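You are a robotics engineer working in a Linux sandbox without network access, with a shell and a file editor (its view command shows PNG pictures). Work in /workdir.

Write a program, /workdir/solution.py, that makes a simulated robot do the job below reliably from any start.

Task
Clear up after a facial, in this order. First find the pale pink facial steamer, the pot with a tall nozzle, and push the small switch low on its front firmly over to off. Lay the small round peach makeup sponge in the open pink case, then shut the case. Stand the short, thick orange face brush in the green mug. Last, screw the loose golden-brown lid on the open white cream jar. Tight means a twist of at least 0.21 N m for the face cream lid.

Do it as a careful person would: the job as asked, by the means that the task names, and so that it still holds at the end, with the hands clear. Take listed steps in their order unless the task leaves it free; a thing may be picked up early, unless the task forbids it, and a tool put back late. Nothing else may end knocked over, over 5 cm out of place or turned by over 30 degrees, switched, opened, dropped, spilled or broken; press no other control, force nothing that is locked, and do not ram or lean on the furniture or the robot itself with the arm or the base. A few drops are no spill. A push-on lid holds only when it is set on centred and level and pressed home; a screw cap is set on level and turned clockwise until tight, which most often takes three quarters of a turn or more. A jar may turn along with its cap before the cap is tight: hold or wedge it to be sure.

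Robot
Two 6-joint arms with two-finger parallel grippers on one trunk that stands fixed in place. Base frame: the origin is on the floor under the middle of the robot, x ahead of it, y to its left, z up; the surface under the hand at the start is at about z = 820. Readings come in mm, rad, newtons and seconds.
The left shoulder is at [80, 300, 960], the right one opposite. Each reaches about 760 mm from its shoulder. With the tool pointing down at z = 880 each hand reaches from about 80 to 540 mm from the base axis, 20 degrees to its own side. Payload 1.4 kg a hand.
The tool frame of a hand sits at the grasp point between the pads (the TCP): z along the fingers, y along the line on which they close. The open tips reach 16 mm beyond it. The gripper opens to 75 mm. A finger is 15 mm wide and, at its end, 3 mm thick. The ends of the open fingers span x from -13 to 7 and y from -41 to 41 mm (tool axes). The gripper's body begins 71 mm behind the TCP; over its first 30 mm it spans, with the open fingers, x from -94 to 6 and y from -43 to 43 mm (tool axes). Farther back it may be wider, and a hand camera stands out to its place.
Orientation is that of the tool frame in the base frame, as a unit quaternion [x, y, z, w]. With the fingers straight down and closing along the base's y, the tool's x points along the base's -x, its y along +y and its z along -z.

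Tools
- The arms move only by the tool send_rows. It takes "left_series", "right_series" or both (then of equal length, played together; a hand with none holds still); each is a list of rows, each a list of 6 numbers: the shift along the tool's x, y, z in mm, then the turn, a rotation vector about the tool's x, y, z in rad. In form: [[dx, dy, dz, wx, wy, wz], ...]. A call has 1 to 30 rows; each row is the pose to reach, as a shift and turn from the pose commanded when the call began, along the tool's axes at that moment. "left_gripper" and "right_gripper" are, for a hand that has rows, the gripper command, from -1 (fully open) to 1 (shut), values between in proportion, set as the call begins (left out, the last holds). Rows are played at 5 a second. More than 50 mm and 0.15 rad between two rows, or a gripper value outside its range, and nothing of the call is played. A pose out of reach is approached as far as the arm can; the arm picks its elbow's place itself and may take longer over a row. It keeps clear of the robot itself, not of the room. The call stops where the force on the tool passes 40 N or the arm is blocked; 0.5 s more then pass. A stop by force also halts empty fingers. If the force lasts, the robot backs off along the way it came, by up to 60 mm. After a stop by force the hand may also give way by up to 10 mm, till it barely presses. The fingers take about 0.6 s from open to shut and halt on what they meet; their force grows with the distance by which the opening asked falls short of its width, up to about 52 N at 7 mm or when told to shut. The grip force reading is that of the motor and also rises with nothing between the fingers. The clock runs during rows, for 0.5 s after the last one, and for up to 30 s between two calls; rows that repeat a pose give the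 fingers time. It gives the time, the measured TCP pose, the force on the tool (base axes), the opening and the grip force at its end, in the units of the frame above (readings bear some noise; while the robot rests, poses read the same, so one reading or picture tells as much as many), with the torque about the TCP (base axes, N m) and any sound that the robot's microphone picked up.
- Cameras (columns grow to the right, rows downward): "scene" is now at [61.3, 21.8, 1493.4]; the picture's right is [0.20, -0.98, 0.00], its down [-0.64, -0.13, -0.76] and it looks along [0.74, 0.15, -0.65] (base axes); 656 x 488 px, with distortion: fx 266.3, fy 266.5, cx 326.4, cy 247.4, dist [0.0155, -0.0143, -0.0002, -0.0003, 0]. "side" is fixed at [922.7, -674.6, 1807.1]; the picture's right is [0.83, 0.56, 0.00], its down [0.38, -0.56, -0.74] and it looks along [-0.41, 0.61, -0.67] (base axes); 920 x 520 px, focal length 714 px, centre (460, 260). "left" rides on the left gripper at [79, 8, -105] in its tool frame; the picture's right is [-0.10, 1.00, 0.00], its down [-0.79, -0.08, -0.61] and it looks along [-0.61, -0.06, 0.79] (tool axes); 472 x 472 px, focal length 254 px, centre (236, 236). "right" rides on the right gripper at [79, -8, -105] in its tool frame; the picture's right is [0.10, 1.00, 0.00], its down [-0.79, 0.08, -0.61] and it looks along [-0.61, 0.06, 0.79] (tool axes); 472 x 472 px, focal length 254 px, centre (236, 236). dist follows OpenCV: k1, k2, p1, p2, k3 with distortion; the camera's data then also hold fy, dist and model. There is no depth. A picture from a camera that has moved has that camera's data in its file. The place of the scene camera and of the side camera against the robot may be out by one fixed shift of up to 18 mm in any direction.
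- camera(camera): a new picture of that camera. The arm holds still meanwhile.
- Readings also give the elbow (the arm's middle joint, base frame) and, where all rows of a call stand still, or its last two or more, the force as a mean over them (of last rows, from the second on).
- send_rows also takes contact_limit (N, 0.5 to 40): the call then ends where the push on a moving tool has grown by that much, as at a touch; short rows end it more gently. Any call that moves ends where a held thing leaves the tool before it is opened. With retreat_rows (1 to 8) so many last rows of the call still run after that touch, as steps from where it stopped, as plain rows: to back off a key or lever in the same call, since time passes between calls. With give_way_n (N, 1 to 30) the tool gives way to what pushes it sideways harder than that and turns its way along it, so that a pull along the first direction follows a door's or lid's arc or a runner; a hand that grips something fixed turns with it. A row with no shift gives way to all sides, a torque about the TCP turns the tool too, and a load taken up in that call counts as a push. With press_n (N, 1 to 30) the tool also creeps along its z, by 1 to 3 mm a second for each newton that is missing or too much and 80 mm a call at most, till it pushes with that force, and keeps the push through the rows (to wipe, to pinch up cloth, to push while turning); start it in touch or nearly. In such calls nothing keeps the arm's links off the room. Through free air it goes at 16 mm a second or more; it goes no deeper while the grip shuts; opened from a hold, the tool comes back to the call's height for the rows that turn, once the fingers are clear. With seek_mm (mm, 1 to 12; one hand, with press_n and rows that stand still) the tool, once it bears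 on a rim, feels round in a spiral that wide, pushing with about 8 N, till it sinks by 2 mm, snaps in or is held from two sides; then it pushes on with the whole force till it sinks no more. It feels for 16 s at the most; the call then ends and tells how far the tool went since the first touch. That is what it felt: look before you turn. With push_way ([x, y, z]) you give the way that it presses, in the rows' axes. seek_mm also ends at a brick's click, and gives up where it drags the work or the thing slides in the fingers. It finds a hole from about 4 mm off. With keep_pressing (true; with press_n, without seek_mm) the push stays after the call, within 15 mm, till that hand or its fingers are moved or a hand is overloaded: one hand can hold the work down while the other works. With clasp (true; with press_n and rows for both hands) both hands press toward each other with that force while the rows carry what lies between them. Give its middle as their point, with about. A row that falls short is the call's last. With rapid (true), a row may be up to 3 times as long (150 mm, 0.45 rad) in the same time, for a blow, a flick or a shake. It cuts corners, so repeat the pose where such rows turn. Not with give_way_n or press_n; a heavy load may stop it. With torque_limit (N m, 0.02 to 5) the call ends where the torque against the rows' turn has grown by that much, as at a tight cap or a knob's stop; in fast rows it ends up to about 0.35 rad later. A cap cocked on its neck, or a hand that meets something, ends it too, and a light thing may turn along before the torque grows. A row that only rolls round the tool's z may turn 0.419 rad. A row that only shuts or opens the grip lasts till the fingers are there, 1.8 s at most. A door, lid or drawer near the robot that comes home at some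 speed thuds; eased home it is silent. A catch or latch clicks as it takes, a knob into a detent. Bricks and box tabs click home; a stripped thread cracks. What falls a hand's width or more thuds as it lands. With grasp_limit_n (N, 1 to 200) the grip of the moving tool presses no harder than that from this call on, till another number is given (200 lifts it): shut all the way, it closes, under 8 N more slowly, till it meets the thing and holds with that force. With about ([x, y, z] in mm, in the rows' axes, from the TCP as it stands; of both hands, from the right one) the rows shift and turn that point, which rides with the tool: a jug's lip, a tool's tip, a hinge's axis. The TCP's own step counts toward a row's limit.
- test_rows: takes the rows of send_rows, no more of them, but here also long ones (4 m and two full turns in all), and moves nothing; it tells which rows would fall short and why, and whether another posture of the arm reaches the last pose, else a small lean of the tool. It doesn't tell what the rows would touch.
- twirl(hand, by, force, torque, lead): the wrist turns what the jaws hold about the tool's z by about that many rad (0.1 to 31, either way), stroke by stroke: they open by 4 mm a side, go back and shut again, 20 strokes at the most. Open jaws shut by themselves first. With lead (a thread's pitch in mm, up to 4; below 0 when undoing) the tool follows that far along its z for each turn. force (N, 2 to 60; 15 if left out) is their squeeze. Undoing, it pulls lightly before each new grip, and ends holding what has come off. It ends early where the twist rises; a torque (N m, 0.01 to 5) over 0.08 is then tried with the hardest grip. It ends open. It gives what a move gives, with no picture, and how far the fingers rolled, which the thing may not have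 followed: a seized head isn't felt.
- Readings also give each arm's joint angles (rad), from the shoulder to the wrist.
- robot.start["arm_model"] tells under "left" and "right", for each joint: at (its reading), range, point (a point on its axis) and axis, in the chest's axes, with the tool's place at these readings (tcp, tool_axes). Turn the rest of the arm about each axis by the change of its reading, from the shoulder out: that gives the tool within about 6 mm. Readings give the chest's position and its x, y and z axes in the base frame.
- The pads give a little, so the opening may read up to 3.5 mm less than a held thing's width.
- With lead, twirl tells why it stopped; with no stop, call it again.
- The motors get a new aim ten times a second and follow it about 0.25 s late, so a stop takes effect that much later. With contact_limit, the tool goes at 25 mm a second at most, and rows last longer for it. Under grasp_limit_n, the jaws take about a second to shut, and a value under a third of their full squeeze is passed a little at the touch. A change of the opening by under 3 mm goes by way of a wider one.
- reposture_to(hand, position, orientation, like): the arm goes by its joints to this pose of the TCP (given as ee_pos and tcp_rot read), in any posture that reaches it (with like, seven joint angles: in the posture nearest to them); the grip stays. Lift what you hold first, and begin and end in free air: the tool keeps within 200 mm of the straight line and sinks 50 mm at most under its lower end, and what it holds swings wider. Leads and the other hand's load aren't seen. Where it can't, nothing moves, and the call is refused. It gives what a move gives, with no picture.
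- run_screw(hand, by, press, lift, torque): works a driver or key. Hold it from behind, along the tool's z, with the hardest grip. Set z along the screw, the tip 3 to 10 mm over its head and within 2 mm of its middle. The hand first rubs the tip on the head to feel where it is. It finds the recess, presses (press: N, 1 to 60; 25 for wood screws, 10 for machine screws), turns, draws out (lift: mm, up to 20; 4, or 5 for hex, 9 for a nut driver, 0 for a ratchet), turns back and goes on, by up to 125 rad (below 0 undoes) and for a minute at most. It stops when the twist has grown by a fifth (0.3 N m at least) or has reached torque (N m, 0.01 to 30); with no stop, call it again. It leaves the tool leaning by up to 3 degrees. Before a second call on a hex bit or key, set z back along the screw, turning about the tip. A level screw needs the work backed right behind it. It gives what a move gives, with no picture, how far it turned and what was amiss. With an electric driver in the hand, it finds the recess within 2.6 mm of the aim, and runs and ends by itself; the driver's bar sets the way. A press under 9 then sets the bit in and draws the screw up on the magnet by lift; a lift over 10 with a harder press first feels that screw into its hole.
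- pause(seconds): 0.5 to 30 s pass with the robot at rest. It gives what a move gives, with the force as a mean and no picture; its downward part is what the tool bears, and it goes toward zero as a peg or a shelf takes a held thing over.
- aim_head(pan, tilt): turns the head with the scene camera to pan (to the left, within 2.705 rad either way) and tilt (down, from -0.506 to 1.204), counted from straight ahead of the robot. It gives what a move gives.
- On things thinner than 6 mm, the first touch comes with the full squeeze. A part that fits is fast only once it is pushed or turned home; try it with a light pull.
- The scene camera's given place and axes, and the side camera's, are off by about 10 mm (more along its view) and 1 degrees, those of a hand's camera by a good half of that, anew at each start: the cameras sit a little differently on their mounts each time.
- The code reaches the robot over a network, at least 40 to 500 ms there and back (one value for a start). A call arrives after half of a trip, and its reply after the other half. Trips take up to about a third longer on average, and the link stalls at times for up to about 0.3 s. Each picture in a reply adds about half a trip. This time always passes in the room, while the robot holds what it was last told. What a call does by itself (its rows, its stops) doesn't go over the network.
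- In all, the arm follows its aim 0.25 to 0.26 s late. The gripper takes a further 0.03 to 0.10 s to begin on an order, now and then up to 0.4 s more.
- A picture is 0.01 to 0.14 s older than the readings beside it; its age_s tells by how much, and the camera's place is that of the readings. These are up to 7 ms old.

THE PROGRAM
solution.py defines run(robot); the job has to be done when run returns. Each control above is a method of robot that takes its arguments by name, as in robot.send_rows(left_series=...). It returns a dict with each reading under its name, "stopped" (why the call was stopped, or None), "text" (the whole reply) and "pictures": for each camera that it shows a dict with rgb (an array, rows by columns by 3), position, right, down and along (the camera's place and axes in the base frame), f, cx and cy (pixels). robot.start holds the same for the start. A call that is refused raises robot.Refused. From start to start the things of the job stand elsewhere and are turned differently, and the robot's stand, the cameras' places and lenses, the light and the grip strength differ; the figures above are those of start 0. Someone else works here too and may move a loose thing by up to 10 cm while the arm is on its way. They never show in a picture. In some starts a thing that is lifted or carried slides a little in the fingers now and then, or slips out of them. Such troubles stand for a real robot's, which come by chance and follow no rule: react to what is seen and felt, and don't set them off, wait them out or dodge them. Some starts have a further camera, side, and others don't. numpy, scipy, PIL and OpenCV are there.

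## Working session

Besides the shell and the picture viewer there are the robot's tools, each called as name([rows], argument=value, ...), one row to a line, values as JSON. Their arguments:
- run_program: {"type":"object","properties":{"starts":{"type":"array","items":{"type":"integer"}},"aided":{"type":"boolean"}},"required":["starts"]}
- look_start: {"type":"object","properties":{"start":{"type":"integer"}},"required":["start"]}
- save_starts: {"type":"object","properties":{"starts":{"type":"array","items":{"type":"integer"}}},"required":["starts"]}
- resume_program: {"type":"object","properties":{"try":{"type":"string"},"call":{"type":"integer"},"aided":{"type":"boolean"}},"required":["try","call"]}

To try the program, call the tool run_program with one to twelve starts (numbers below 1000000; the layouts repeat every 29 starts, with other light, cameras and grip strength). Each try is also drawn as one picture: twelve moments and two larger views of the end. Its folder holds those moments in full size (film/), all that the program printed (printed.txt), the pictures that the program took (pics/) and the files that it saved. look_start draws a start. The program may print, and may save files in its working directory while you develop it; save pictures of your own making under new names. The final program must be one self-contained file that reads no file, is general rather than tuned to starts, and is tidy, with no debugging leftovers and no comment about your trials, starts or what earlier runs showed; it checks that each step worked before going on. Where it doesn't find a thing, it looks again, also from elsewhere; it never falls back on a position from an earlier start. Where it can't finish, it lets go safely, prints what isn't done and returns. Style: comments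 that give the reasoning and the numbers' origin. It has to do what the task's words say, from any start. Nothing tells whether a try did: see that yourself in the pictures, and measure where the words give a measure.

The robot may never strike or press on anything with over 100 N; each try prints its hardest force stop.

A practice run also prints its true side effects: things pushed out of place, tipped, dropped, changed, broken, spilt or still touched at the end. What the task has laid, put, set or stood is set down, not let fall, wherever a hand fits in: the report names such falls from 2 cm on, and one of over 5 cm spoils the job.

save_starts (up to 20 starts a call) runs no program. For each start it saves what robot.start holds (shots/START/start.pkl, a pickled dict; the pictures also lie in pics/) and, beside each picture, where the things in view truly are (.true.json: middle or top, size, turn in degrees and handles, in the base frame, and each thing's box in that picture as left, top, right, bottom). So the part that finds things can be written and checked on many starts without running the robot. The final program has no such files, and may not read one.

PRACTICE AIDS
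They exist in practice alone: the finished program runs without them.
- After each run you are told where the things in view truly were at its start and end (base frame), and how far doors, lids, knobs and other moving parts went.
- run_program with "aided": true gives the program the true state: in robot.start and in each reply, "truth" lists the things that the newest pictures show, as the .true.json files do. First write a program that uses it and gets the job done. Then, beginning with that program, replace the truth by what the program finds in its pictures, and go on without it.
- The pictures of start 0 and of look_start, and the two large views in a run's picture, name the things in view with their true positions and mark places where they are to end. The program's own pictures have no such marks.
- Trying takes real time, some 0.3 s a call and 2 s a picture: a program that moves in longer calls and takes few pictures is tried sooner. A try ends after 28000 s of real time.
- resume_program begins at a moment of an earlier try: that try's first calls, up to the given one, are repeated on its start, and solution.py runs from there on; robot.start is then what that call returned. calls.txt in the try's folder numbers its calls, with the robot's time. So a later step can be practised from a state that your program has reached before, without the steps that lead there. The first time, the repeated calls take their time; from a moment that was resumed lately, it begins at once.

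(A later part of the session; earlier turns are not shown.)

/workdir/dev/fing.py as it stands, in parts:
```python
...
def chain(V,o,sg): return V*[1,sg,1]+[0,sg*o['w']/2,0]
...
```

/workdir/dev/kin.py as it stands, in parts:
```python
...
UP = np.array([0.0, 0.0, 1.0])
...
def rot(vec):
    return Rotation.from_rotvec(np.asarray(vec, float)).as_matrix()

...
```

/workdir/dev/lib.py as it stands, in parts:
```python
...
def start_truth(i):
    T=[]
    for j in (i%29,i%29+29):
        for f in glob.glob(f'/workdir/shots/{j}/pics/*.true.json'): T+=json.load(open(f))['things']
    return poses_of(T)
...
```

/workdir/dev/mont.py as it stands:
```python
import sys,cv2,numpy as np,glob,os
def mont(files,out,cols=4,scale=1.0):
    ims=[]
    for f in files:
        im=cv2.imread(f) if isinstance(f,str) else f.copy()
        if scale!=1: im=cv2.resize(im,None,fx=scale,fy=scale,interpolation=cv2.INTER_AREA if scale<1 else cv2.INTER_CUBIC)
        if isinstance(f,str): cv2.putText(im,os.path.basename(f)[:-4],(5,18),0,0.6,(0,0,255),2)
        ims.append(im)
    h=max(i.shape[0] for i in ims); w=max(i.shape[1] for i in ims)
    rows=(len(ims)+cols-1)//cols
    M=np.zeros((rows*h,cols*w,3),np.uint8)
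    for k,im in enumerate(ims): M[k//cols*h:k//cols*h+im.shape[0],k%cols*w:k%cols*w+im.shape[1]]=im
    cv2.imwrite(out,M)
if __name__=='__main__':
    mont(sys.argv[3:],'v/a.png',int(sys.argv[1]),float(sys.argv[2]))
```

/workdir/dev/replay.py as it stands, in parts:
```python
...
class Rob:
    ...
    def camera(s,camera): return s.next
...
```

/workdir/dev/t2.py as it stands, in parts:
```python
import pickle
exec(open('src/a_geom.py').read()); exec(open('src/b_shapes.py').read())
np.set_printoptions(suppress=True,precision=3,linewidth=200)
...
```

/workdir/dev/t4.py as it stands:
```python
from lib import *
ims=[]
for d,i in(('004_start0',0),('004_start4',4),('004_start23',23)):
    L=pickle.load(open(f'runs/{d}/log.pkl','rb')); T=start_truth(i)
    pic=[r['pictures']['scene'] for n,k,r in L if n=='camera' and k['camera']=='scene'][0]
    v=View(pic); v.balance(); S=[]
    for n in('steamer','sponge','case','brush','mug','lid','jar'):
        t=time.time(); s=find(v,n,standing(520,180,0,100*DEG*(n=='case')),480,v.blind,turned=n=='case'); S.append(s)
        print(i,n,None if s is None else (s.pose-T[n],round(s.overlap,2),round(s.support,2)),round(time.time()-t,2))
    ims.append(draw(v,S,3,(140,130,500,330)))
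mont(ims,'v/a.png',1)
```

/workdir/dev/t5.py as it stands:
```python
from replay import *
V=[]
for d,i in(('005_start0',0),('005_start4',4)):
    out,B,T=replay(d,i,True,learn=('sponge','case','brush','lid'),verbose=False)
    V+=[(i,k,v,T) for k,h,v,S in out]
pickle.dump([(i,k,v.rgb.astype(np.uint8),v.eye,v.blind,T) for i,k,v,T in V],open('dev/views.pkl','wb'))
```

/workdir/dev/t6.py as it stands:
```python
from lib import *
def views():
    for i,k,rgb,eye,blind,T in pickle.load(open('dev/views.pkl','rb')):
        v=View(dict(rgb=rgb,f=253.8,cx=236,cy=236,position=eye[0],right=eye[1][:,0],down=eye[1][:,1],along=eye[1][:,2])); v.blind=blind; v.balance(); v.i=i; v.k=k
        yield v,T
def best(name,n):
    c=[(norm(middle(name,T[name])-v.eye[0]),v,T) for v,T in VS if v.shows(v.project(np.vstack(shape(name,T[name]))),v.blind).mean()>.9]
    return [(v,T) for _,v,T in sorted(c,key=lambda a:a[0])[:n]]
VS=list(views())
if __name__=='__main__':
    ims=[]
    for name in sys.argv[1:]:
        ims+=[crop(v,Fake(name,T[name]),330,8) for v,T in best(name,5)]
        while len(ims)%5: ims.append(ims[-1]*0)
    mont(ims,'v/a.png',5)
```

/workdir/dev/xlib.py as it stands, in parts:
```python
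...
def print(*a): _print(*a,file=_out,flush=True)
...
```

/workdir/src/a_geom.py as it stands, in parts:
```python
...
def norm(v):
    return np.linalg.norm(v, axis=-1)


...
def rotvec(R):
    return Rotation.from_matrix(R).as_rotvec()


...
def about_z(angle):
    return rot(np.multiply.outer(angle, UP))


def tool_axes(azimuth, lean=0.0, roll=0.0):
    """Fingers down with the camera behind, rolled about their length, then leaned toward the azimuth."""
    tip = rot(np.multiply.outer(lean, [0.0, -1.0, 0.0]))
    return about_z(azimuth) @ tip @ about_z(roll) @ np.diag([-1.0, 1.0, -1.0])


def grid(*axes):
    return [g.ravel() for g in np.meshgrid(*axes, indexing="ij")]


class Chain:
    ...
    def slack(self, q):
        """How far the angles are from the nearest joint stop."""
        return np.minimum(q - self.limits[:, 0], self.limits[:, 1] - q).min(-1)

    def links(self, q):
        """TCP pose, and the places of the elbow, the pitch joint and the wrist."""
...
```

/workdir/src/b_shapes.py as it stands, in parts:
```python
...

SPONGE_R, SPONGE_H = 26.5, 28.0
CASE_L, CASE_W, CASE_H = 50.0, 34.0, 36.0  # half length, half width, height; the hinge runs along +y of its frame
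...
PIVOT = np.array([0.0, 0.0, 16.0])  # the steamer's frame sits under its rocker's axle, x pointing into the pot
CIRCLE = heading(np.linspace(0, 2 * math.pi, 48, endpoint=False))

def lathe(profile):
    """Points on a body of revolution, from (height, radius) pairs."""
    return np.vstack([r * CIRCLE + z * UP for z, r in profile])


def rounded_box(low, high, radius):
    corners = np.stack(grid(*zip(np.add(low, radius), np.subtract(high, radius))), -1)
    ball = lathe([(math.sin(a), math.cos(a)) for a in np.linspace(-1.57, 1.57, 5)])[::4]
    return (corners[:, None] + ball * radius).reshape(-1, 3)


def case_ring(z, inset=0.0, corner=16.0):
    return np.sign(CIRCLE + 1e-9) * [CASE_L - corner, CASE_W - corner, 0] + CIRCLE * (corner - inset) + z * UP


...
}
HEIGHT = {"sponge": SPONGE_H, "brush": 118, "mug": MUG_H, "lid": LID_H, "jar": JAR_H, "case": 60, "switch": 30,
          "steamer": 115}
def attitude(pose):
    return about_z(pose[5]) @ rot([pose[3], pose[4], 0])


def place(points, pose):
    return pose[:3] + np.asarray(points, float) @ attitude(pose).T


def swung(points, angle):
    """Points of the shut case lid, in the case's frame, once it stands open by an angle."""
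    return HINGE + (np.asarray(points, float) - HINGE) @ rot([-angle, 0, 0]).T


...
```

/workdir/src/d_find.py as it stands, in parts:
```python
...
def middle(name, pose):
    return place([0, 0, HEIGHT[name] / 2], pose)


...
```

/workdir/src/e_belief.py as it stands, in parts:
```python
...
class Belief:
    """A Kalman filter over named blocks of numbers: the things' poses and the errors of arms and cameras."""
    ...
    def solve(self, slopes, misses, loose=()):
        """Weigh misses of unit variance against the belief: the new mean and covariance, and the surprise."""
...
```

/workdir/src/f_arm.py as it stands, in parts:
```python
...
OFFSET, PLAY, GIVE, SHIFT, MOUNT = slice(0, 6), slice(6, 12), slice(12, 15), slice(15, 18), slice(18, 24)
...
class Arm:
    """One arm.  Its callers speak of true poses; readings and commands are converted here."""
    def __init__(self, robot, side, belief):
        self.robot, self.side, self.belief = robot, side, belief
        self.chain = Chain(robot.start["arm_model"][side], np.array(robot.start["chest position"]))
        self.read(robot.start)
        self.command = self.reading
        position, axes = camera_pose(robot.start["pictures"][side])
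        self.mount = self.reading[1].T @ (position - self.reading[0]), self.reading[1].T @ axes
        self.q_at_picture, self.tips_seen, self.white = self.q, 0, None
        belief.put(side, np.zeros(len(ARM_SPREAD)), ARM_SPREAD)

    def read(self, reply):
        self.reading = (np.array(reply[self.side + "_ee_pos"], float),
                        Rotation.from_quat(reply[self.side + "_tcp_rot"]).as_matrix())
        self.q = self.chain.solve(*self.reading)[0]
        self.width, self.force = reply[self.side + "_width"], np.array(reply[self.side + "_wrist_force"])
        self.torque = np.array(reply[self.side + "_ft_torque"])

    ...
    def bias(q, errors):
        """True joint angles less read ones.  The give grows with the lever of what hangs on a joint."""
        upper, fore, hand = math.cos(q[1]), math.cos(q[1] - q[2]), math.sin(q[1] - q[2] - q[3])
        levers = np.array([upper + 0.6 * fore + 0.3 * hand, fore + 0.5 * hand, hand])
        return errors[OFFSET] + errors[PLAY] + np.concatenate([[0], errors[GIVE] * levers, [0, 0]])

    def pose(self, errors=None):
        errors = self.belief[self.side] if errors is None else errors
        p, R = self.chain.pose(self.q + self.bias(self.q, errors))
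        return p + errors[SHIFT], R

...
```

View /workdir/v/b.png

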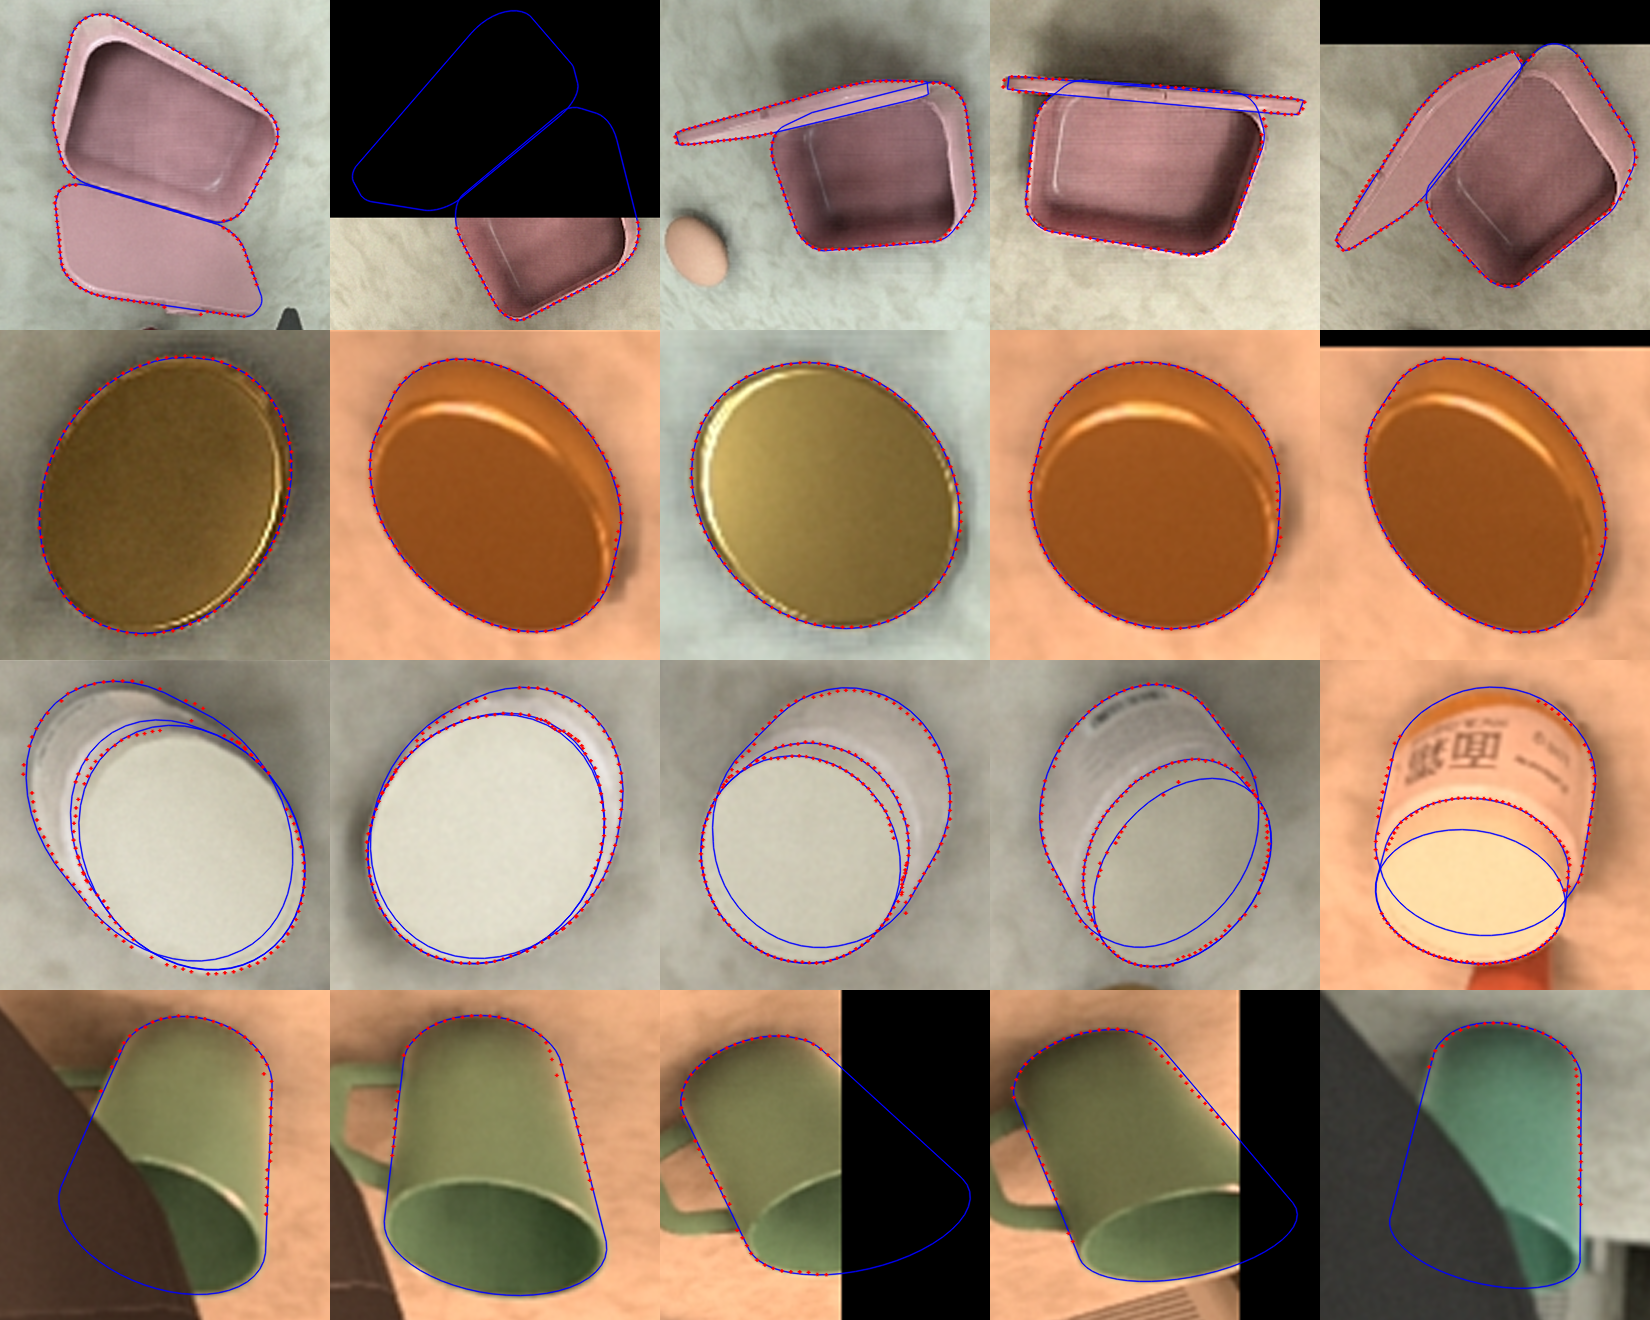

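```bash
cd /workdir && python3 - <<'E'
s=open('src/b_shapes.py').read()
a=s.index('SPONGE_R, SPONGE_H'); b=s.index('CIRCLE =')
s=s[:a]+'''SPONGE_R, SPONGE_H = 26.8, 27.5
CASE_L, CASE_W, CASE_H = 50.0, 34.0, 35.5  # half length, half width, height; the hinge is on its +y side
HINGE = np.array([0.0, 34.0, 38.0])
BRUSH = [(0, 10.5), (5, 12.3), (27, 15.5), (40, 13.8), (71, 8.0), (81, 8.3), (103, 10.6), (112, 6.1), (118, 1.8)]
MUG_R, MUG_H = 38.0, 98.0
JAR_R, JAR_H, NECK_R = 30.0, 46.2, 26.7
LID_R, LID_H = 29.9, 13.0
PIVOT = np.array([0.0, 0.0, 16.0])  # the steamer's frame sits under its rocker's axle, x pointing into the pot
'''+s[b:]
a=s.index('def case_ring'); b=s.index('HEIGHT =')
s=s[:a]+'''def case_ring(z, inset=0.0, corner=16.5):
    return np.sign(CIRCLE + 1e-9) * [CASE_L - corner, CASE_W - corner, 0] + CIRCLE * (corner - inset) + z * UP


SWITCH_BOX = rounded_box([1.5, -34, 0.7], [26, 22.5, 31], 4)
PARTS = {
    "sponge": [lathe([(SPONGE_H / 2 * (1 + np.sign(a) * abs(math.sin(a)) ** 1.1), SPONGE_R * math.cos(a) ** 1.1)
                      for a in np.linspace(-1.5, 1.5, 15)])],
    "brush": [lathe(BRUSH[:5]), lathe(BRUSH[4:6]), lathe(BRUSH[5:])],
    "mug": [lathe([(0, 32.5), (3, 34), (MUG_H, MUG_R)])],
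    "lid": [lathe([(0, LID_R), (10.3, LID_R), (11.6, LID_R - 0.4), (LID_H, 26)])],
    "jar": [lathe([(JAR_H, NECK_R)]), lathe([(36, NECK_R), (JAR_H, NECK_R)]),
            lathe([(0, 27.5), (4, JAR_R), (31, JAR_R), (35, 28)])],
    "case": [np.vstack([case_ring(0, 5.4), case_ring(6), case_ring(CASE_H)]),
             np.vstack([case_ring(36, 0.5), case_ring(40.2, 0.5)])],
    "switch": [rounded_box([-4.2, -9.5, 6], [3, 9.5, 26], 0.8), SWITCH_BOX],
    "steamer": [lathe([(2, 45), (20, 56), (45, 57), (80, 52), (115, 40)]) + [79, -6, 0], SWITCH_BOX],
}
'''+s[b:]
open('src/b_shapes.py','w').write(s)
E
python3 dev/t5.py; sed -i 's/>(520 if name==.mug. else 400)/>520/' dev/t7.py; python3 dev/t7.py switch steamer; python3 dev/t4.py | cut -c1-120 | grep -v "sponge\|brush\|case"; python3 dev/t7.py switch steamer >/dev/null; cat dev/x3.py; cat runs/007_start0/out.txt | cut -c1-220 | tail -32
```

```text
switch 34 [-3.89, 9.96, 5.98, 24.32, 0.83, 3.28, -34.73, 24.13, -1.07, 28.27, 30.93, 5.02] support 0.8 0.8
steamer 44 [53.92, 57.67, 57.2, 52.83, 39.93, 112.55, 82.83, -5.29] support 0.72 0.85
0 steamer (array([-0.08,  7.92,  5.72, -0.01,  0.  , -0.03, -0.16]), 0.9, np.float64(0.72)) 0.03
0 mug (array([ 5.11, 13.97,  4.06,  0.  , -0.  , -0.99,  0.  ]), 0.97, np.float64(1.0)) 0.01
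0 lid (array([ 0.05,  8.53,  0.3 ,  0.  , -0.  ,  0.  ,  0.  ]), 0.93, np.float64(1.0)) 0.02
0 jar (array([ 3.06, 10.75, -1.94,  0.01, -0.01,  0.02,  0.  ]), np.float64(0.81), np.float64(0.81)) 0.99
4 steamer (array([ 4.04, 24.4 ,  6.77, -0.01, -0.01, -0.23, -0.16]), 0.9, np.float64(0.53)) 0.03
4 mug (array([-9.15,  4.93, 11.54, -0.01,  0.  ,  0.62,  0.  ]), 0.96, np.float64(0.9)) 0.02
4 lid (array([-7.1 ,  2.94,  5.8 ,  0.  , -0.01, -0.02,  0.  ]), 0.96, np.float64(1.0)) 0.01
4 jar (array([ 1.01,  6.88, -1.53,  0.01, -0.04,  0.15,  0.  ]), np.float64(0.8), np.float64(0.8)) 1.28
23 steamer None 0.03
23 mug None 0.02
23 lid (array([ 8.74, 16.37, 11.27,  0.  , -0.02,  0.06,  0.  ]), 0.96, np.float64(1.0)) 0.02
23 jar (array([21.96, 17.8 ,  0.87,  0.01, -0.03,  0.06,  0.  ]), np.float64(0.85), np.float64(0.85)) 1.14
def run(robot):
    robot=Log(robot)
    try: go(robot)
    finally: robot.save()
def go(robot):
    L=XArm(robot,'left'); R=XArm(robot,'right')
    A=R
    A.line(A.cp+[-30,0,120],tool_rot(0,rad(10)))
    A.joint([400,-200,900],tool_rot(.3,0),grip=1)
    print('repeat')
    for i in range(3): A.line(A.cp)
    for ax in (2,0,1):
      print('steps',ax)
      for sg in (1,-1):
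        for i in range(6): A.line(A.cp+np.eye(3)[ax]*sg*1.5)
    for tgt in ([420,-220,880],[380,-180,900],[440,-230,860]):
        print('iterate',tgt)
        T=np.array(tgt,float); RT=tool_rot(.3,0)
        A.line(T,RT)
        for i in range(5):
            A.line(A.cp+T-A.p,RT@A.R.T@A.cR); print('     left',A.p-T,np.degrees(rotvec(A.R@RT.T)))
    print('touch')
    for lim in (3,6,12):
        A.line([420,-220,860],RT)
        r=A.line([420,-220,815],step=5,contact_limit=lim); print('at',A.p)
        A.cp,A.cR=A.p.copy(),A.R.copy()
        A.line(A.cp); A.line(A.cp+[0,0,30])
    print('press')
    A.line([420,-220,850],RT)
    r=A.play([(A.cp,A.cR)]*15,press_n=10); print(r['text']); A.cp,A.cR=A.p.copy(),A.R.copy()
    A.line(A.cp);  A.line(A.cp+[0,0,30])
    A.line([420,-220,850],RT)
    r=A.play([(A.cp,A.cR)]*15,press_n=25); print(r['text']); A.cp,A.cR=A.p.copy(),A.R.copy()
    A.line(A.cp);  A.line(A.cp+[0,0,30])
    print('plain push')
    A.line([420,-220,850],RT)
    for z in range(844,810,-3): A.line([420,-220,z])
    A.line([420,-220,870])
left_joint angles: [0.003, 0.466, 0.0, 1.627, 1.045, 1.564, -0.005]
left_elbow: [198.2, 298.8, 1196.1]
right_ee_pos: [419.1, -219.3, 834.1]
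right_tcp_rot: [-0.15, 0.989, -0.002, 0.002]
right_wrist_force: [2.1, -0.1, 24.3]
right_mean force: [3.21, 0.6, 20.15]
right_ft_torque: [0.03, 0.12, -0.02]
right_width: 0.0
right_finger_force: 35.0
right_joint angles: [0.232, 0.642, 0.0, 1.564, 0.932, 1.576, -0.068]
right_elbow: [232.9, -258.9, 1170.8]
right joints allow a turn about the tool's z of: [2.094, -1.92]
chest position: [-0.3, 0.2, 959.9]
chest axes: [[1.0, 0.0, 0.0004], [0.0, 1.0, -0.0002], [-0.0004, 0.0002, 1.0]]
head pan, tilt: [0.199, 0.714]
right cmd [ 419.1 -219.3  834.1] err [0. 0. 0.] [0. 0. 0.] dq [ 0.04 -0.    0.07 -0.07  0.05  0.11] F [1.6, -0.2, 23.5] [0.03, 0.18, -0.02] w 0.0 None 72.2 []
right cmd [ 419.1 -219.3  864.1] err [ -0.1   0.2 -28.9] [0. 0. 0.] dq [ 0.04  2.11  3.44 -5.66  0.05 -0.01] F [1.6, 0.2, 10.3] [-0.02, 0.07, 0.05] w 0.0 None 73.0 []
plain push
right cmd [ 420. -220.  850.] err [ -0.6  -0.2 -15.4] [-0.18 -0.37 -0.05] dq [ 0.1   0.87  2.36 -3.38  0.3   0.16] F [2.4, 1.5, 17.6] [0.02, 0.0, -0.03] w 0.0 None 73.7 []
right cmd [ 420. -220.  844.] err [-0.6 -0.2 -9.6] [-0.19 -0.26 -0.05] dq [ 0.1   0.41  1.67 -2.35  0.3   0.16] F [1.1, 0.1, 19.9] [0.06, 0.03, -0.02] w 0.0 None 74.5 []
right cmd [ 420. -220.  841.] err [-0.6 -0.2 -6.7] [-0.19 -0.26 -0.05] dq [ 0.1   0.17  1.34 -1.78  0.3   0.16] F [0.1, 1.1, 21.6] [0.05, 0.03, -0.04] w 0.0 None 75.3 []
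right cmd [ 420. -220.  838.] err [-0.6 -0.2 -3.9] [-0.19 -0.26 -0.05] dq [ 0.1  -0.02  1.02 -1.21  0.3   0.16] F [0.1, 0.8, 22.7] [0.03, 0.09, -0.02] w 0.0 None 76.0 []
right cmd [ 420. -220.  835.] err [-0.5 -0.5 -0.9] [-0.19 -0.26 -0.05] dq [ 0.1  -0.27  0.71 -0.65  0.3   0.16] F [0.2, 1.2, 23.5] [0.01, 0.07, -0.02] w 0.0 None 76.8 []
right cmd [ 420. -220.  832.] err [-0.7 -0.4  1.9] [-0.19 -0.26 -0.05] dq [ 0.1  -0.53  0.4  -0.09  0.3   0.16] F [0.2, 0.5, 24.9] [0.03, 0.1, -0.03] w 0.0 None 77.6 []
right cmd [ 420. -220.  829.] err [-0.7 -0.4  4.8] [-0.19 -0.26 -0.05] dq [ 0.1  -0.79  0.11  0.47  0.3   0.16] F [-0.5, -0.1, 26.7] [-0.01, 0.11, -0.02] w 0.0 None 78.4 []
right cmd [ 420. -220.  826.] err [-0.7 -0.5  7.7] [-0.19 -0.26 -0.17] dq [ 0.1  -1.06 -0.18  0.91  0.3   0.16] F [-2.0, 1.2, 27.6] [0.05, 0.11, -0.01] w 0.0 None 79.1 []
right cmd [ 420. -220.  823.] err [-0.9 -0.5 10.4] [-0.19 -0.26 -0.17] dq [ 0.1  -1.33 -0.34  1.47  0.3   0.16] F [-0.6, -0.7, 28.8] [0.04, 0.14, -0.04] w 0.0 None 79.9 []
right cmd [ 420. -220.  820.] err [-2.3 -1.1 12.4] [-0.34 -0.05 -0.17] dq [ 0.1  -1.61 -0.33  1.96  0.3   0.16] F [0.1, 0.6, 30.7] [0.03, 0.1, -0.04] w 0.0 None 80.7 []
right cmd [ 420. -220.  817.] err [-3.1 -0.4 13.4] [-0.39  0.29 -0.05] dq [ 0.16 -1.5  -0.7   2.51  0.3   0.16] F [-0.2, 0.4, 30.5] [0.03, 0.08, -0.04] w 0.0 None 81.5 []
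right cmd [ 420. -220.  814.] err [-3.1 -0.5 15.5] [-0.41  0.4  -0.05] dq [ 0.16 -1.67 -0.96  3.05  0.3   0.16] F [-1.3, -0.6, 31.5] [0.05, 0.03, -0.01] w 0.0 None 82.2 []
right cmd [ 420. -220.  811.] err [-2.8 -0.4 18.3] [-0.41  0.4  -0.05] dq [ 0.16 -1.86 -1.32  3.6   0.3   0.27] F [-3.9, -1.1, 32.5] [0.05, 0.04, -0.01] w 0.0 None 83.0 []
right cmd [ 420. -220.  870.] err [ -0.7  -0.3 -34.5] [-0.23 -0.03 -0.05] dq [ 0.1   2.41  4.26 -6.71  0.18  0.16] F [-5.7, -2.0, 6.3] [-0.01, 0.06, 0.01] w 0.0 None 84.0 []
```

View /workdir/v/a.png

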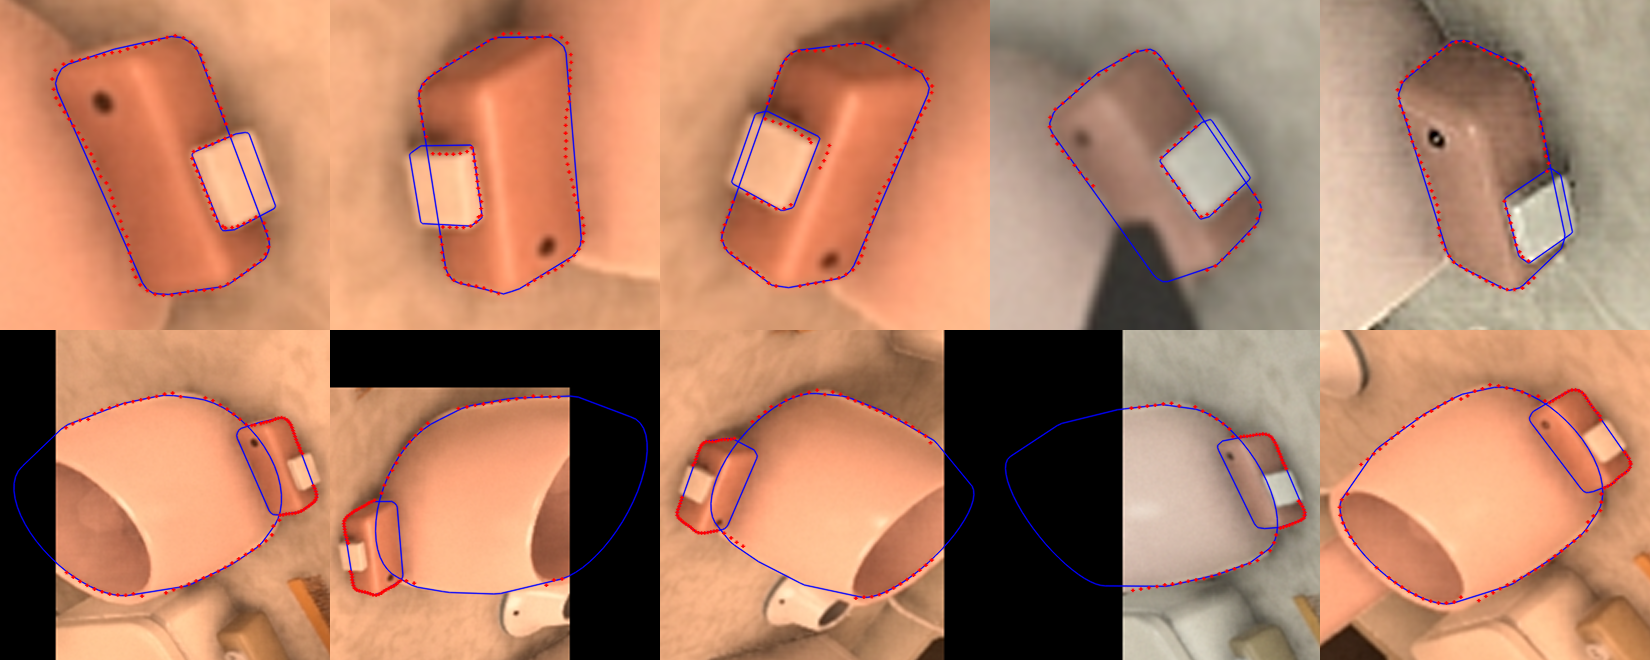

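```bash
cd /workdir && python3 - <<'E'
s=open('src/b_shapes.py').read()
s=s.replace("rounded_box([1.5, -34, 0.7], [26, 22.5, 31], 4)","rounded_box([3, -34.7, -0.5], [30.5, 24, 28.5], 5)")
s=s.replace("rounded_box([-4.2, -9.5, 6], [3, 9.5, 26], 0.8)","rounded_box([-4, -10, 6], [1, 10, 25], 0.8)")
s=s.replace("[(2, 45), (20, 56), (45, 57), (80, 52), (115, 40)]) + [79, -6, 0]","[(2, 53), (20, 57.5), (45, 57), (80, 53), (113, 40)]) + [82.5, -5.3, 0]")
open('src/b_shapes.py','w').write(s)
s=open('src/f_arm.py').read()
s=s.replace("        self.command = self.reading\n","")
s=s.replace("self.q_at_picture, self.tips_seen, self.white = self.q, 0, None","self.q_at_picture, self.tips_seen, self.held = self.q, 0, None")
s=s.replace('''    def pose(self, errors=None):
''','''    def angles(self):
        return self.q + self.bias(self.q, self.belief[self.side])

    def pose(self, errors=None):
''')
s+='''
    def reaches(self, p, R):
        """Which poses the arm can take, with enough to spare for the arm's errors and its sag."""
        q, spare = self.chain.solve(p, R)
        return (spare > 4) & (self.chain.slack(q) > 3 * DEG)

    def play(self, poses, width=None, **options):
        """Move through true poses, a row each.

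        The rows are counted from where the hand is read to be, not from where it was told to be.  So the soft
        joints' sag is carried over, and each call makes good what friction left undone in the last.
        """
        errors, (p0, R0) = self.belief[self.side], self.reading
        if width is not None:
            options[self.side + "_gripper"] = float(np.clip(1 - width / 37.5, -1, 1))
        for first in range(0, len(poses), 24):  # 24 rows turn by under half a turn
            rows = []
            for p, R in poses[first:first + 24]:
                q = self.chain.solve(p - errors[SHIFT], R)[0]
                p, R = self.chain.pose(q - self.bias(q, errors))
                rows.append([*map(float, R0.T @ (p - p0)), *map(float, rotvec(R0.T @ R))])
            reply, (p0, R0) = self.send(rows, **options), (p, R)
            if reply["stopped"]:
                break
        return reply

    def send(self, rows, **options):
        reply = self.robot.send_rows(**{self.side + "_series": rows}, **options)
        self.read(reply)
        return reply

    def line(self, p, R=None, step=20.0, **options):
        p0, R0 = self.pose()
        turn = np.zeros(3) if R is None else rotvec(R @ R0.T)
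        count = math.ceil(max(norm(p - p0) / step, norm(turn) / 0.1, 1))
        return self.play([(p0 + t * (p - p0), rot(t * turn) @ R0) for t in np.arange(1, count + 1) / count], **options)

    def shift(self, by, **options):
        return self.line(self.pose()[0] + by, **options)

    def settle(self, p, R, tolerance=1.0, step=12.0, **options):
        """Go straight to a pose and correct till the readings agree; friction leaves a move 2 to 8 mm short."""
        for _ in range(6):
            reply = self.line(p, R, step, **options)
            now, axes = self.pose()
            if reply["stopped"] or (norm(now - p) < tolerance and norm(rotvec(axes @ R.T)) < tolerance * DEG):
                break
        return reply

    def jaws(self, width, **options):
        return self.send([[0.0] * 6] * 4, **{self.side + "_gripper": float(np.clip(1 - width / 37.5, -1, 1))}, **options)

    def follow(self, corners, pace=1.0, **options):
        """Move through joint angles, starting and ending gently."""
        q = polyline(corners, 0.01)
        p, R = self.chain.pose(q)
        turn = norm(rotvec(R[1:] @ R[:-1].transpose(0, 2, 1)))
        rows = np.append(0, np.cumsum(np.maximum(norm(np.diff(p, axis=0)) / 36, turn / 0.11))) / pace
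        count = math.ceil(rows[-1]) + 3
        speed = np.minimum(1, np.minimum(np.arange(count) + 1, count - np.arange(count)) / 3)
        picked = np.minimum(np.searchsorted(rows, np.cumsum(speed) / speed.sum() * rows[-1]), len(q) - 1)
        return self.play(list(zip(p[picked] + self.belief[self.side][SHIFT], R[picked])), **options)


def polyline(corners, step):
    legs = [np.linspace(a, b, math.ceil(abs(b - a).max() / step) + 1, endpoint=False)
            for a, b in zip(corners, corners[1:])]
    return np.vstack(legs + [corners[-1]])
'''
open('src/f_arm.py','w').write(s)
E
cat > src/g_room.py <<'E'
# --------------------------------------------------------------------------------------------------- clearance

def hand_points(width):
    """Points (x, y, z, radius) in the tool frame that cover the fingers, the gripper's body and its camera."""
    rows = []
    for z in (16, 11, 5, -2, -10, -19, -28, -38, -48, -58, -66):
        back = np.interp(z, [-60, -47, -35, -20, 0, 16], [-94, -88, -57, -41, -23, -8])
        thick = np.interp(z, [-66, -12, 16], [31, 7, 2.5])
        across = np.linspace(back, 7, math.ceil((7 - back) / (6 if z > -15 else 14)) + 1)
        rows += [[x, side * (width / 2 + thick), z, 0] for x in across for side in (-1, 1)]
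        rows += [[x, side * (width / 2 + thick / 3), z, 0] for x in (back, 7) for side in (-1, 1) if z < -15]
    rows += [[x, y, z, 10] for x in np.linspace(-84, -2, 6) for y in np.linspace(-37, 37, 5) for z in (-70, -90)]
    rows += [[-44, 0, z, 36] for z in (-115, -140, -166)]
    rows += [[x, 0, -120, 10] for x in (5, 25, 45, 65)] + [[87, 0, -114, 27]]
    return np.array(rows, float)


class Solid:
    """An upright prism with rounded corners, hollow if it has a wall."""

    def __init__(self, foot, axes, half, corner, height, wall=None):
        self.foot, self.axes, self.half, self.corner = foot, axes, np.array(half, float), corner
        self.height, self.wall = height, wall

    def distance(self, points):
        local = (points - self.foot) @ self.axes
        q = abs(local[..., :2]) - self.half + self.corner
        side = norm(np.maximum(q, 0)) + np.minimum(q.max(-1), 0) - self.corner
        if self.wall:
            side = abs(side + self.wall / 2) - self.wall / 2
        above = abs(local[..., 2] - self.height / 2) - self.height / 2
        return np.hypot(np.maximum(side, 0), np.maximum(above, 0)) + np.minimum(np.maximum(side, above), 0)


def solids(name, pose):
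    axes = attitude(pose)

    def post(radius, low, high, x=0.0, y=0.0, wall=None):
        return Solid(place([x, y, low], pose), axes, [radius] * 2, radius, high - low, wall)

    if name == "case":
        lid_axes = axes @ rot([-pose[6], 0, 0])
        return [Solid(pose[:3], axes, [CASE_L, CASE_W], 16, CASE_H, 3),
                Solid(place(swung([0, -1.5, 36], pose[6]), pose), lid_axes, [CASE_L, CASE_W + 1.5], 16, 4.5)]
    if name == "mug":  # the handle, 35 mm deep and lower than the rim, may point any way
        return [post(MUG_R, 0, MUG_H, wall=4), post(MUG_R + 35, 0, MUG_H - 12, wall=38)]
    if name == "brush":
        return [post(15.5, 0, 55), post(10.6, 55, 118)]
    if name == "steamer":  # the pot, and the nozzle behind it with its overhanging spout
        return [post(58, 0, 115, 82, -5), post(30, 0, 260, 150, -5), post(45, 190, 260, 125, -5)]
    if name == "switch":
        return [Solid(place([17, -5, 0], pose), axes, [14, 30], 4, 29)]
    return [post({"sponge": SPONGE_R, "lid": LID_R, "jar": JAR_R}[name], 0, HEIGHT[name])]


def clearance(arm, p, R, width, obstacles, load=None, floor=TABLE):
    """For each tool pose, the least gap between arm, hand or load and the obstacles or the counter."""
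    cloud = hand_points(width) if load is None else np.vstack([hand_points(width), load])
    _, _, elbow, joint, _ = arm.chain.links(arm.chain.solve(p, R)[0])
    forearm = np.stack([joint + t * (elbow - joint) for t in (0, 0.15, 0.3, 0.5)], 1)
    points = np.concatenate([p[:, None] + cloud[:, :3] @ R.transpose(0, 2, 1), forearm], 1)
    radius = np.append(cloud[:, 3], [48, 42, 38, 38])
    gap = (points[..., 2] - floor - radius).min(1)
    for solid in obstacles:
        near = norm(p[:, :2] - solid.foot[:2]) < 380
        if near.any():
            gap[near] = np.minimum(gap[near], (solid.distance(points[near]) - radius).min(1))
    return gap


def orientations(leans, tilts=(0,), spacing=10):
    """Tool axes for every azimuth: leaned about the closing line, with that line tilted out of level."""
    azimuth, lean, tilt = (a * DEG for a in grid(np.arange(0, 360, spacing), leans, tilts))
    return about_z(azimuth) @ rot(np.outer(tilt, [1, 0, 0])) @ tool_axes(0.0, lean), lean, tilt


def strain(arm, p, R):
    """A cost for postures near the end of the reach or near a joint's stop."""
    q, spare = arm.chain.solve(p, R)
    return np.exp(-np.maximum(spare, 0) / 8) + np.exp(-np.maximum(arm.chain.slack(q), 0) / (8 * DEG)) \
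        + 0.15 * (q[..., 4] ** 2 + 0.3 * q[..., 5] ** 2)


def cramped(gap, least, ample):
    """A cost for a gap: endless below the least, none from the ample one on."""
    return np.where(gap < least, np.inf, 3 * np.clip((ample - gap) / (ample - least), 0, 1) ** 2)
E
cat > dev/plan1.py <<'E'
from lib import *
class Rob:
    def __init__(s,start): s.start=start
def setup(i):
    st=pickle.load(open(f'shots/{i}/start.pkl','rb')); B=Belief(); return {h:Arm(Rob(st),h,B) for h in('left','right')},start_truth(i)
def obst(T,skip=()): return [s for n in T if n not in skip for s in solids(n,T[n])]
if __name__=='__main__':
  for i in range(29):
    arms,T=setup(i); out=f'{i:2d} '
    # switch
    az,le,ro=(a*DEG for a in grid(np.arange(-45,46,7.5),np.arange(35,71,4),np.r_[-115:-59:8,60:116:8]))
    R=tool_axes(az,le,ro); tip=place([-5,0,10.5],T['switch']); p=tip-R@[0,0,16]; best=[]
    for h,a in arms.items():
        k=np.flatnonzero(a.reaches(p+[4,0,0],R))
        if not len(k): continue
        g=clearance(a,p[k],R[k],0,obst(T,('switch',)),floor=TABLE-4); c=strain(a,p[k],R[k])+cramped(g,5,16)+3*(1-R[k,0,2])+2*abs(R[k,2,0]); j=c.argmin()
        best.append((c[j],h,np.degrees([az[k[j]],le[k[j]],ro[k[j]]]).round(),g[j].round(),a.chain.solve(p[k[j]],R[k[j]])[1].round()))
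    b=min(best,key=lambda b:b[0]) if best else None
    out+=f'sw {b[0]:.1f} {b[1][0]} {b[2]} gap {b[3]} spare {b[4]}' if b else 'sw none'
    # sponge
    best=[]; c0=middle('sponge',T['sponge']); Rp,lp,tp=orientations(np.arange(0,56,5),(-15,0,15)); Rq,lq,tq=orientations(np.arange(-40,56,5),(-24,-12,0,12,24)); t0=time.time()
    for h,a in arms.items():
        p=c0+[0,0,-2]-Rp@[0,0,7]; k=np.flatnonzero(a.reaches(p,Rp)&a.reaches(p+[0,0,40]-Rp@[0,0,20],Rp))
        if not len(k): continue
        c=strain(a,p[k],Rp[k])+cramped(clearance(a,p[k],Rp[k],70,obst(T,('sponge',))),1,4)+3*abs(tp[k])
        for fall in (2,10,18):
          cq=place([0,0,3+14+fall],T['case']); q=cq+[0,0,-2]-Rq@[0,0,7]; m=np.flatnonzero(a.reaches(q,Rq)&a.reaches(q+[0,0,40]-Rq@[0,0,20],Rq))
          if not len(m): continue
          g=clearance(a,q[m],Rq[m],58,obst(T,('sponge',))); d=strain(a,q[m],Rq[m])+cramped(g,1.5,7)+fall/10
          tilt=np.arccos(np.clip(Rp[k][:,2]@Rq[m][:,2].T,-1,1)); tot=c[:,None]+d[None]+(tilt/(20*DEG))**2
          u,v=np.unravel_index(tot.argmin(),tot.shape)
          best.append((tot[u,v],h,fall,np.degrees([lp[k[u]],tp[k[u]],lq[m[v]],tq[m[v]],tilt[u,v]]).round(),g[v].round(1)))
    b=min(best,key=lambda b:b[0]) if best else None
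    out+=f' | sp {b[0]:.1f} {b[1][0]} fall {b[2]} {b[3]} gap {b[4]} t{time.time()-t0:.1f}' if b else ' | sp none'
    print(out)
E
python3 dev/plan1.py
```

```text
 0 sw 0.9 l [  0.  59. -91.] gap 12.0 spare 63.0 | sp inf l fall 2 [ 30. -15.  20. -24.  13.] gap -5.7 t1.1
 1 sw 1.1 l [-15.  59. -91.] gap 12.0 spare 19.0 | sp inf r fall 2 [40. 15. 35. 12.  6.] gap -9.9 t0.2
 2 sw 1.5 l [ -7.  43. -91.] gap 12.0 spare 26.0 | sp inf l fall 2 [ 30. -15.  15. -24.  17.] gap -5.4 t1.1
 3 sw 0.9 l [  0.  59. -91.] gap 12.0 spare 88.0 | sp inf l fall 2 [ 25. -15.  30. -24.  10.] gap -6.1 t0.8
 4 sw 1.2 l [  7.  47. -91.] gap 13.0 spare 61.0 | sp inf l fall 2 [ 20. -15.   0. -24.  21.] gap -4.0 t1.7
 5 sw 1.0 l [-7. 59. 92.] gap 12.0 spare 87.0 | sp inf l fall 2 [ 25. -15.   0. -24.  25.] gap -4.0 t1.4
 6 sw 1.0 l [-7. 59. 92.] gap 12.0 spare 87.0 | sp inf l fall 2 [ 25. -15.  -5. -24.  30.] gap -4.6 t1.0
 7 sw 0.9 l [  0.  59. -91.] gap 12.0 spare 62.0 | sp inf l fall 2 [ 30. -15.  10. -24.  21.] gap -5.0 t1.1
 8 sw 1.3 l [-15.  55.  92.] gap 12.0 spare 18.0 | sp inf l fall 2 [ 35. -15. -10. -24.  43.] gap -5.2 t1.3
 9 sw 0.9 l [  0.  59. -91.] gap 12.0 spare 63.0 | sp inf l fall 2 [ 30. -15. -10. -24.  39.] gap -15.2 t1.2
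10 sw 1.3 l [-15.  47. -91.] gap 13.0 spare 32.0 | sp inf l fall 2 [ 35. -15.  20. -24.  17.] gap -5.7 t0.6
11 sw 1.0 l [ -7.  59. -91.] gap 12.0 spare 122.0 | sp inf l fall 2 [ 20. -15.   0. -24.  21.] gap -7.8 t0.9
12 sw 0.9 l [  0.  59. -91.] gap 12.0 spare 63.0 | sp inf l fall 2 [ 30. -15.  35. -24.  10.] gap -6.2 t0.4
13 sw 1.3 l [-15.  47. -91.] gap 13.0 spare 48.0 | sp inf l fall 2 [ 30. -15. -15. -24.  43.] gap -12.1 t1.6
14 sw 1.3 l [-22.  55.  92.] gap 12.0 spare 104.0 | sp inf l fall 2 [ 20. -15.  10. -24.  13.] gap -12.1 t0.9
15 sw 1.7 l [-38.  55.  92.] gap 12.0 spare 18.0 | sp inf l fall 2 [ 25. -15.   5. -24.  21.] gap -11.5 t0.8
16 sw 0.9 l [  0.  59. -91.] gap 12.0 spare 62.0 | sp inf l fall 2 [ 30. -15.  35. -24.  10.] gap -9.0 t0.5
17 sw 1.0 l [-7. 59. 92.] gap 12.0 spare 83.0 | sp inf l fall 2 [ 30. -15.   0. -24.  30.] gap -14.0 t0.9
18 sw 0.9 l [  0.  59. -91.] gap 12.0 spare 62.0 | sp inf l fall 2 [ 30. -15.  30. -24.   9.] gap -6.1 t0.6
19 sw 0.9 l [  0.  59. -91.] gap 12.0 spare 62.0 | sp inf l fall 2 [ 30. -15.  30. -24.   9.] gap -6.1 t0.6
20 sw 1.3 l [-22.  55.  92.] gap 12.0 spare 54.0 | sp inf l fall 2 [ 30. -15.  10. -24.  21.] gap -5.0 t0.8
21 sw 0.9 l [  0.  59. -91.] gap 12.0 spare 63.0 | sp inf l fall 2 [ 30. -15.  40. -24.  13.] gap -6.2 t0.5
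22 sw 0.9 l [  0.  59. -91.] gap 12.0 spare 63.0 | sp inf l fall 2 [ 30. -15.  30. -24.   9.] gap -6.1 t0.5
23 sw 1.0 l [  0.  55. -91.] gap 12.0 spare 53.0 | sp inf l fall 2 [ 30. -15.  -5. -24.  34.] gap -10.9 t1.4
24 sw 0.9 l [  0.  59. -91.] gap 12.0 spare 88.0 | sp inf l fall 2 [ 25. -15. -20. -24.  43.] gap -6.9 t1.2
25 sw 1.2 l [ 15.  51. -91.] gap 12.0 spare 28.0 | sp inf l fall 2 [ 25. -15. -15. -24.  39.] gap -5.6 t1.7
26 sw 0.9 l [  0.  59. -91.] gap 12.0 spare 109.0 | sp inf l fall 2 [ 20. -15. -10. -24.  30.] gap -5.2 t2.0
27 sw 0.9 l [  0.  59. -91.] gap 12.0 spare 77.0 | sp inf l fall 2 [ 25. -15.   5. -24.  21.] gap -12.3 t0.8
28 sw 1.0 l [ -7.  59. -91.] gap 12.0 spare 27.0 | sp inf l fall 2 [ 40. -15.  50. -24.  13.] gap -11.5 t0.3
```

```bash
cd /workdir && sed -i 's/+\[0,0,-2\]-Rp@\[0,0,7\]/+[0,0,1]-Rp@[0,0,9]/; s/+\[0,0,-2\]-Rq@\[0,0,7\]/+[0,0,1]-Rq@[0,0,9]/; s/np.arange(0,56,5),(-15,0,15)/np.arange(0,56,5),(0,)/' dev/plan1.py && python3 dev/plan1.py | sed 's/sw.*| //' | paste - -
```

```text
 0 sp 0.3 l fall 2 [40.  0. 35.  0.  5.] gap 7.4 t0.9	 1 sp inf r fall 2 [50.  0. 35. 12. 19.] gap -10.0 t0.2
 2 sp 1.1 l fall 10 [45.  0. 45.  0.  0.] gap 7.4 t0.9	 3 sp 0.4 r fall 2 [35.  0. 35.  0.  0.] gap 6.5 t0.6
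 4 sp 0.2 l fall 2 [35.  0. 35.  0.  0.] gap 7.3 t1.3	 5 sp 0.3 l fall 2 [35.  0. 35.  0.  0.] gap 7.3 t1.1
 6 sp 0.2 l fall 2 [35.  0. 35.  0.  0.] gap 7.0 t0.8	 7 sp 0.3 l fall 2 [40.  0. 35.  0.  5.] gap 6.8 t0.7
 8 sp 0.5 l fall 2 [40.  0. 35.  0.  5.] gap 6.5 t0.6	 9 sp 0.3 l fall 2 [40.  0. 35.  0.  5.] gap 6.9 t0.8
10 sp 1.4 r fall 2 [35.  0. 15.  0. 20.] gap 9.7 t0.3	11 sp 1.1 r fall 2 [30.  0. 15.  0. 15.] gap 9.1 t0.6
12 sp 1.6 l fall 10 [45.  0. 50.  0.  5.] gap 5.1 t0.3	13 sp 0.6 r fall 2 [45.  0. 35.  0. 10.] gap 7.0 t1.2
14 sp 0.2 r fall 2 [35.  0. 35.  0.  0.] gap 6.9 t0.7	15 sp 0.3 l fall 2 [35.  0. 35.  0.  0.] gap 7.3 t0.7
16 sp 0.5 r fall 2 [45.  0. 35.  0. 10.] gap 7.4 t0.4	17 sp 0.4 l fall 2 [40.  0. 35.  0.  5.] gap 7.3 t0.7
18 sp 0.5 r fall 2 [45.  0. 35.  0. 10.] gap 7.4 t0.5	19 sp 0.6 l fall 2 [40.  0. 40.  0.  0.] gap 5.4 t0.5
20 sp 1.7 l fall 10 [45.  0. 50.  0.  5.] gap 5.1 t0.7	21 sp 1.3 l fall 10 [45.  0. 50.  0.  5.] gap 6.2 t0.4
22 sp 4.2 l fall 18 [45.  0. 50. 12. 13.] gap 2.7 t0.4	23 sp 0.8 r fall 2 [45.  0. 35.  0. 10.] gap 6.1 t1.2
24 sp 0.8 l fall 2 [30.  0. 15.  0. 15.] gap 9.9 t0.9	25 sp 0.3 l fall 2 [35.  0. 35.  0.  0.] gap 7.0 t1.2
26 sp 0.2 l fall 2 [35.  0. 35.  0.  0.] gap 6.7 t1.4	27 sp inf l fall 2 [ 35.   0.   5. -24.  38.] gap -9.9 t0.7
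28 sp inf l fall 2 [ 50.   0.  45. -24.  24.] gap -11.8 t0.2	
```

```bash
cd /workdir && cat > dev/plan2.py <<'E'
from plan1 import *
def sponge(arms,T,falls=(2,10,18,26,34,42)):
    best=[]; c0=middle('sponge',T['sponge']); Rp,lp,tp=orientations(np.arange(0,56,5),(0,)); Rq,lq,tq=orientations(np.arange(-40,61,5),(-30,-20,-10,0,10,20,30),7.5)
    for h,a in arms.items():
        p=c0+[0,0,1]-Rp@[0,0,9]; k=np.flatnonzero(a.reaches(p,Rp)&a.reaches(p+[0,0,30]-Rp@[0,0,20],Rp))
        if not len(k): continue
        c=strain(a,p[k],Rp[k])+cramped(clearance(a,p[k],Rp[k],70,obst(T,('sponge',))),1,4)
        for fall in falls:
         for off in(-14,0,14):
          cq=place([off,0,3+14+fall],T['case']); q=cq+[0,0,1]-Rq@[0,0,9]; m=np.flatnonzero(a.reaches(q,Rq)&a.reaches(q+[0,0,10]-Rq@[0,0,30],Rq))
          if not len(m): continue
          g=clearance(a,q[m],Rq[m],58,solids('case',T['case'])); d=strain(a,q[m],Rq[m])+cramped(g,1.5,7)+fall/10+abs(off)/30
          tilt=np.arccos(np.clip(Rp[k][:,2]@Rq[m][:,2].T,-1,1)); tot=c[:,None]+d[None]+(tilt/(25*DEG))**2
          u,v=np.unravel_index(tot.argmin(),tot.shape)
          best.append((round(float(tot[u,v]),1),h,fall,off,np.degrees([lp[k[u]],lq[m[v]],tq[m[v]],tilt[u,v]]).round(),g[v].round(1)))
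    return sorted(best,key=lambda b:b[0])[0]
for i in(1,22,27,28):
    arms,T=setup(i); print(i,T['case'][:2],np.degrees(T['case'][5]).round(),sponge(arms,T))
    for op in(120,135): T['case'][6]=op*DEG; print('   open',op,sponge(arms,T,(2,10,18)))
E
python3 dev/plan2.py
```

```text
1 [ 669. -133.] 63.0 (inf, 'right', 2, -14, array([50., 30., 20., 28.]), np.float64(-6.1))
   open 120 (inf, 'right', 2, -14, array([50., 30., 20., 28.]), np.float64(-1.5))
   open 135 (inf, 'right', 2, -14, array([50., 30., 20., 28.]), np.float64(-1.5))
22 [589. -67.] 154.0 (2.6, 'left', 18, 0, array([45., 50., 10., 11.]), np.float64(4.9))
   open 120 (0.8, 'right', 2, 0, array([45., 30.,  0., 15.]), np.float64(8.3))
   open 135 (0.5, 'right', 2, 0, array([45., 35.,  0., 10.]), np.float64(6.6))
27 [514.  30.] 6.0 (inf, 'left', 2, -14, array([ 30.,   0., -30.,  41.]), np.float64(-14.5))
   open 120 (0.4, 'left', 2, 0, array([30., 30.,  0.,  0.]), np.float64(9.0))
   open 135 (0.3, 'left', 2, 0, array([35., 35.,  0.,  0.]), np.float64(7.3))
28 [ 610. -125.] 28.0 (inf, 'left', 2, -14, array([ 50.,  40., -30.,  31.]), np.float64(-11.0))
   open 120 (inf, 'left', 2, -14, array([ 50.,  40., -30.,  31.]), np.float64(-10.5))
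   open 135 (5.2, 'left', 18, 14, array([45., 55., 20., 22.]), np.float64(3.1))
```

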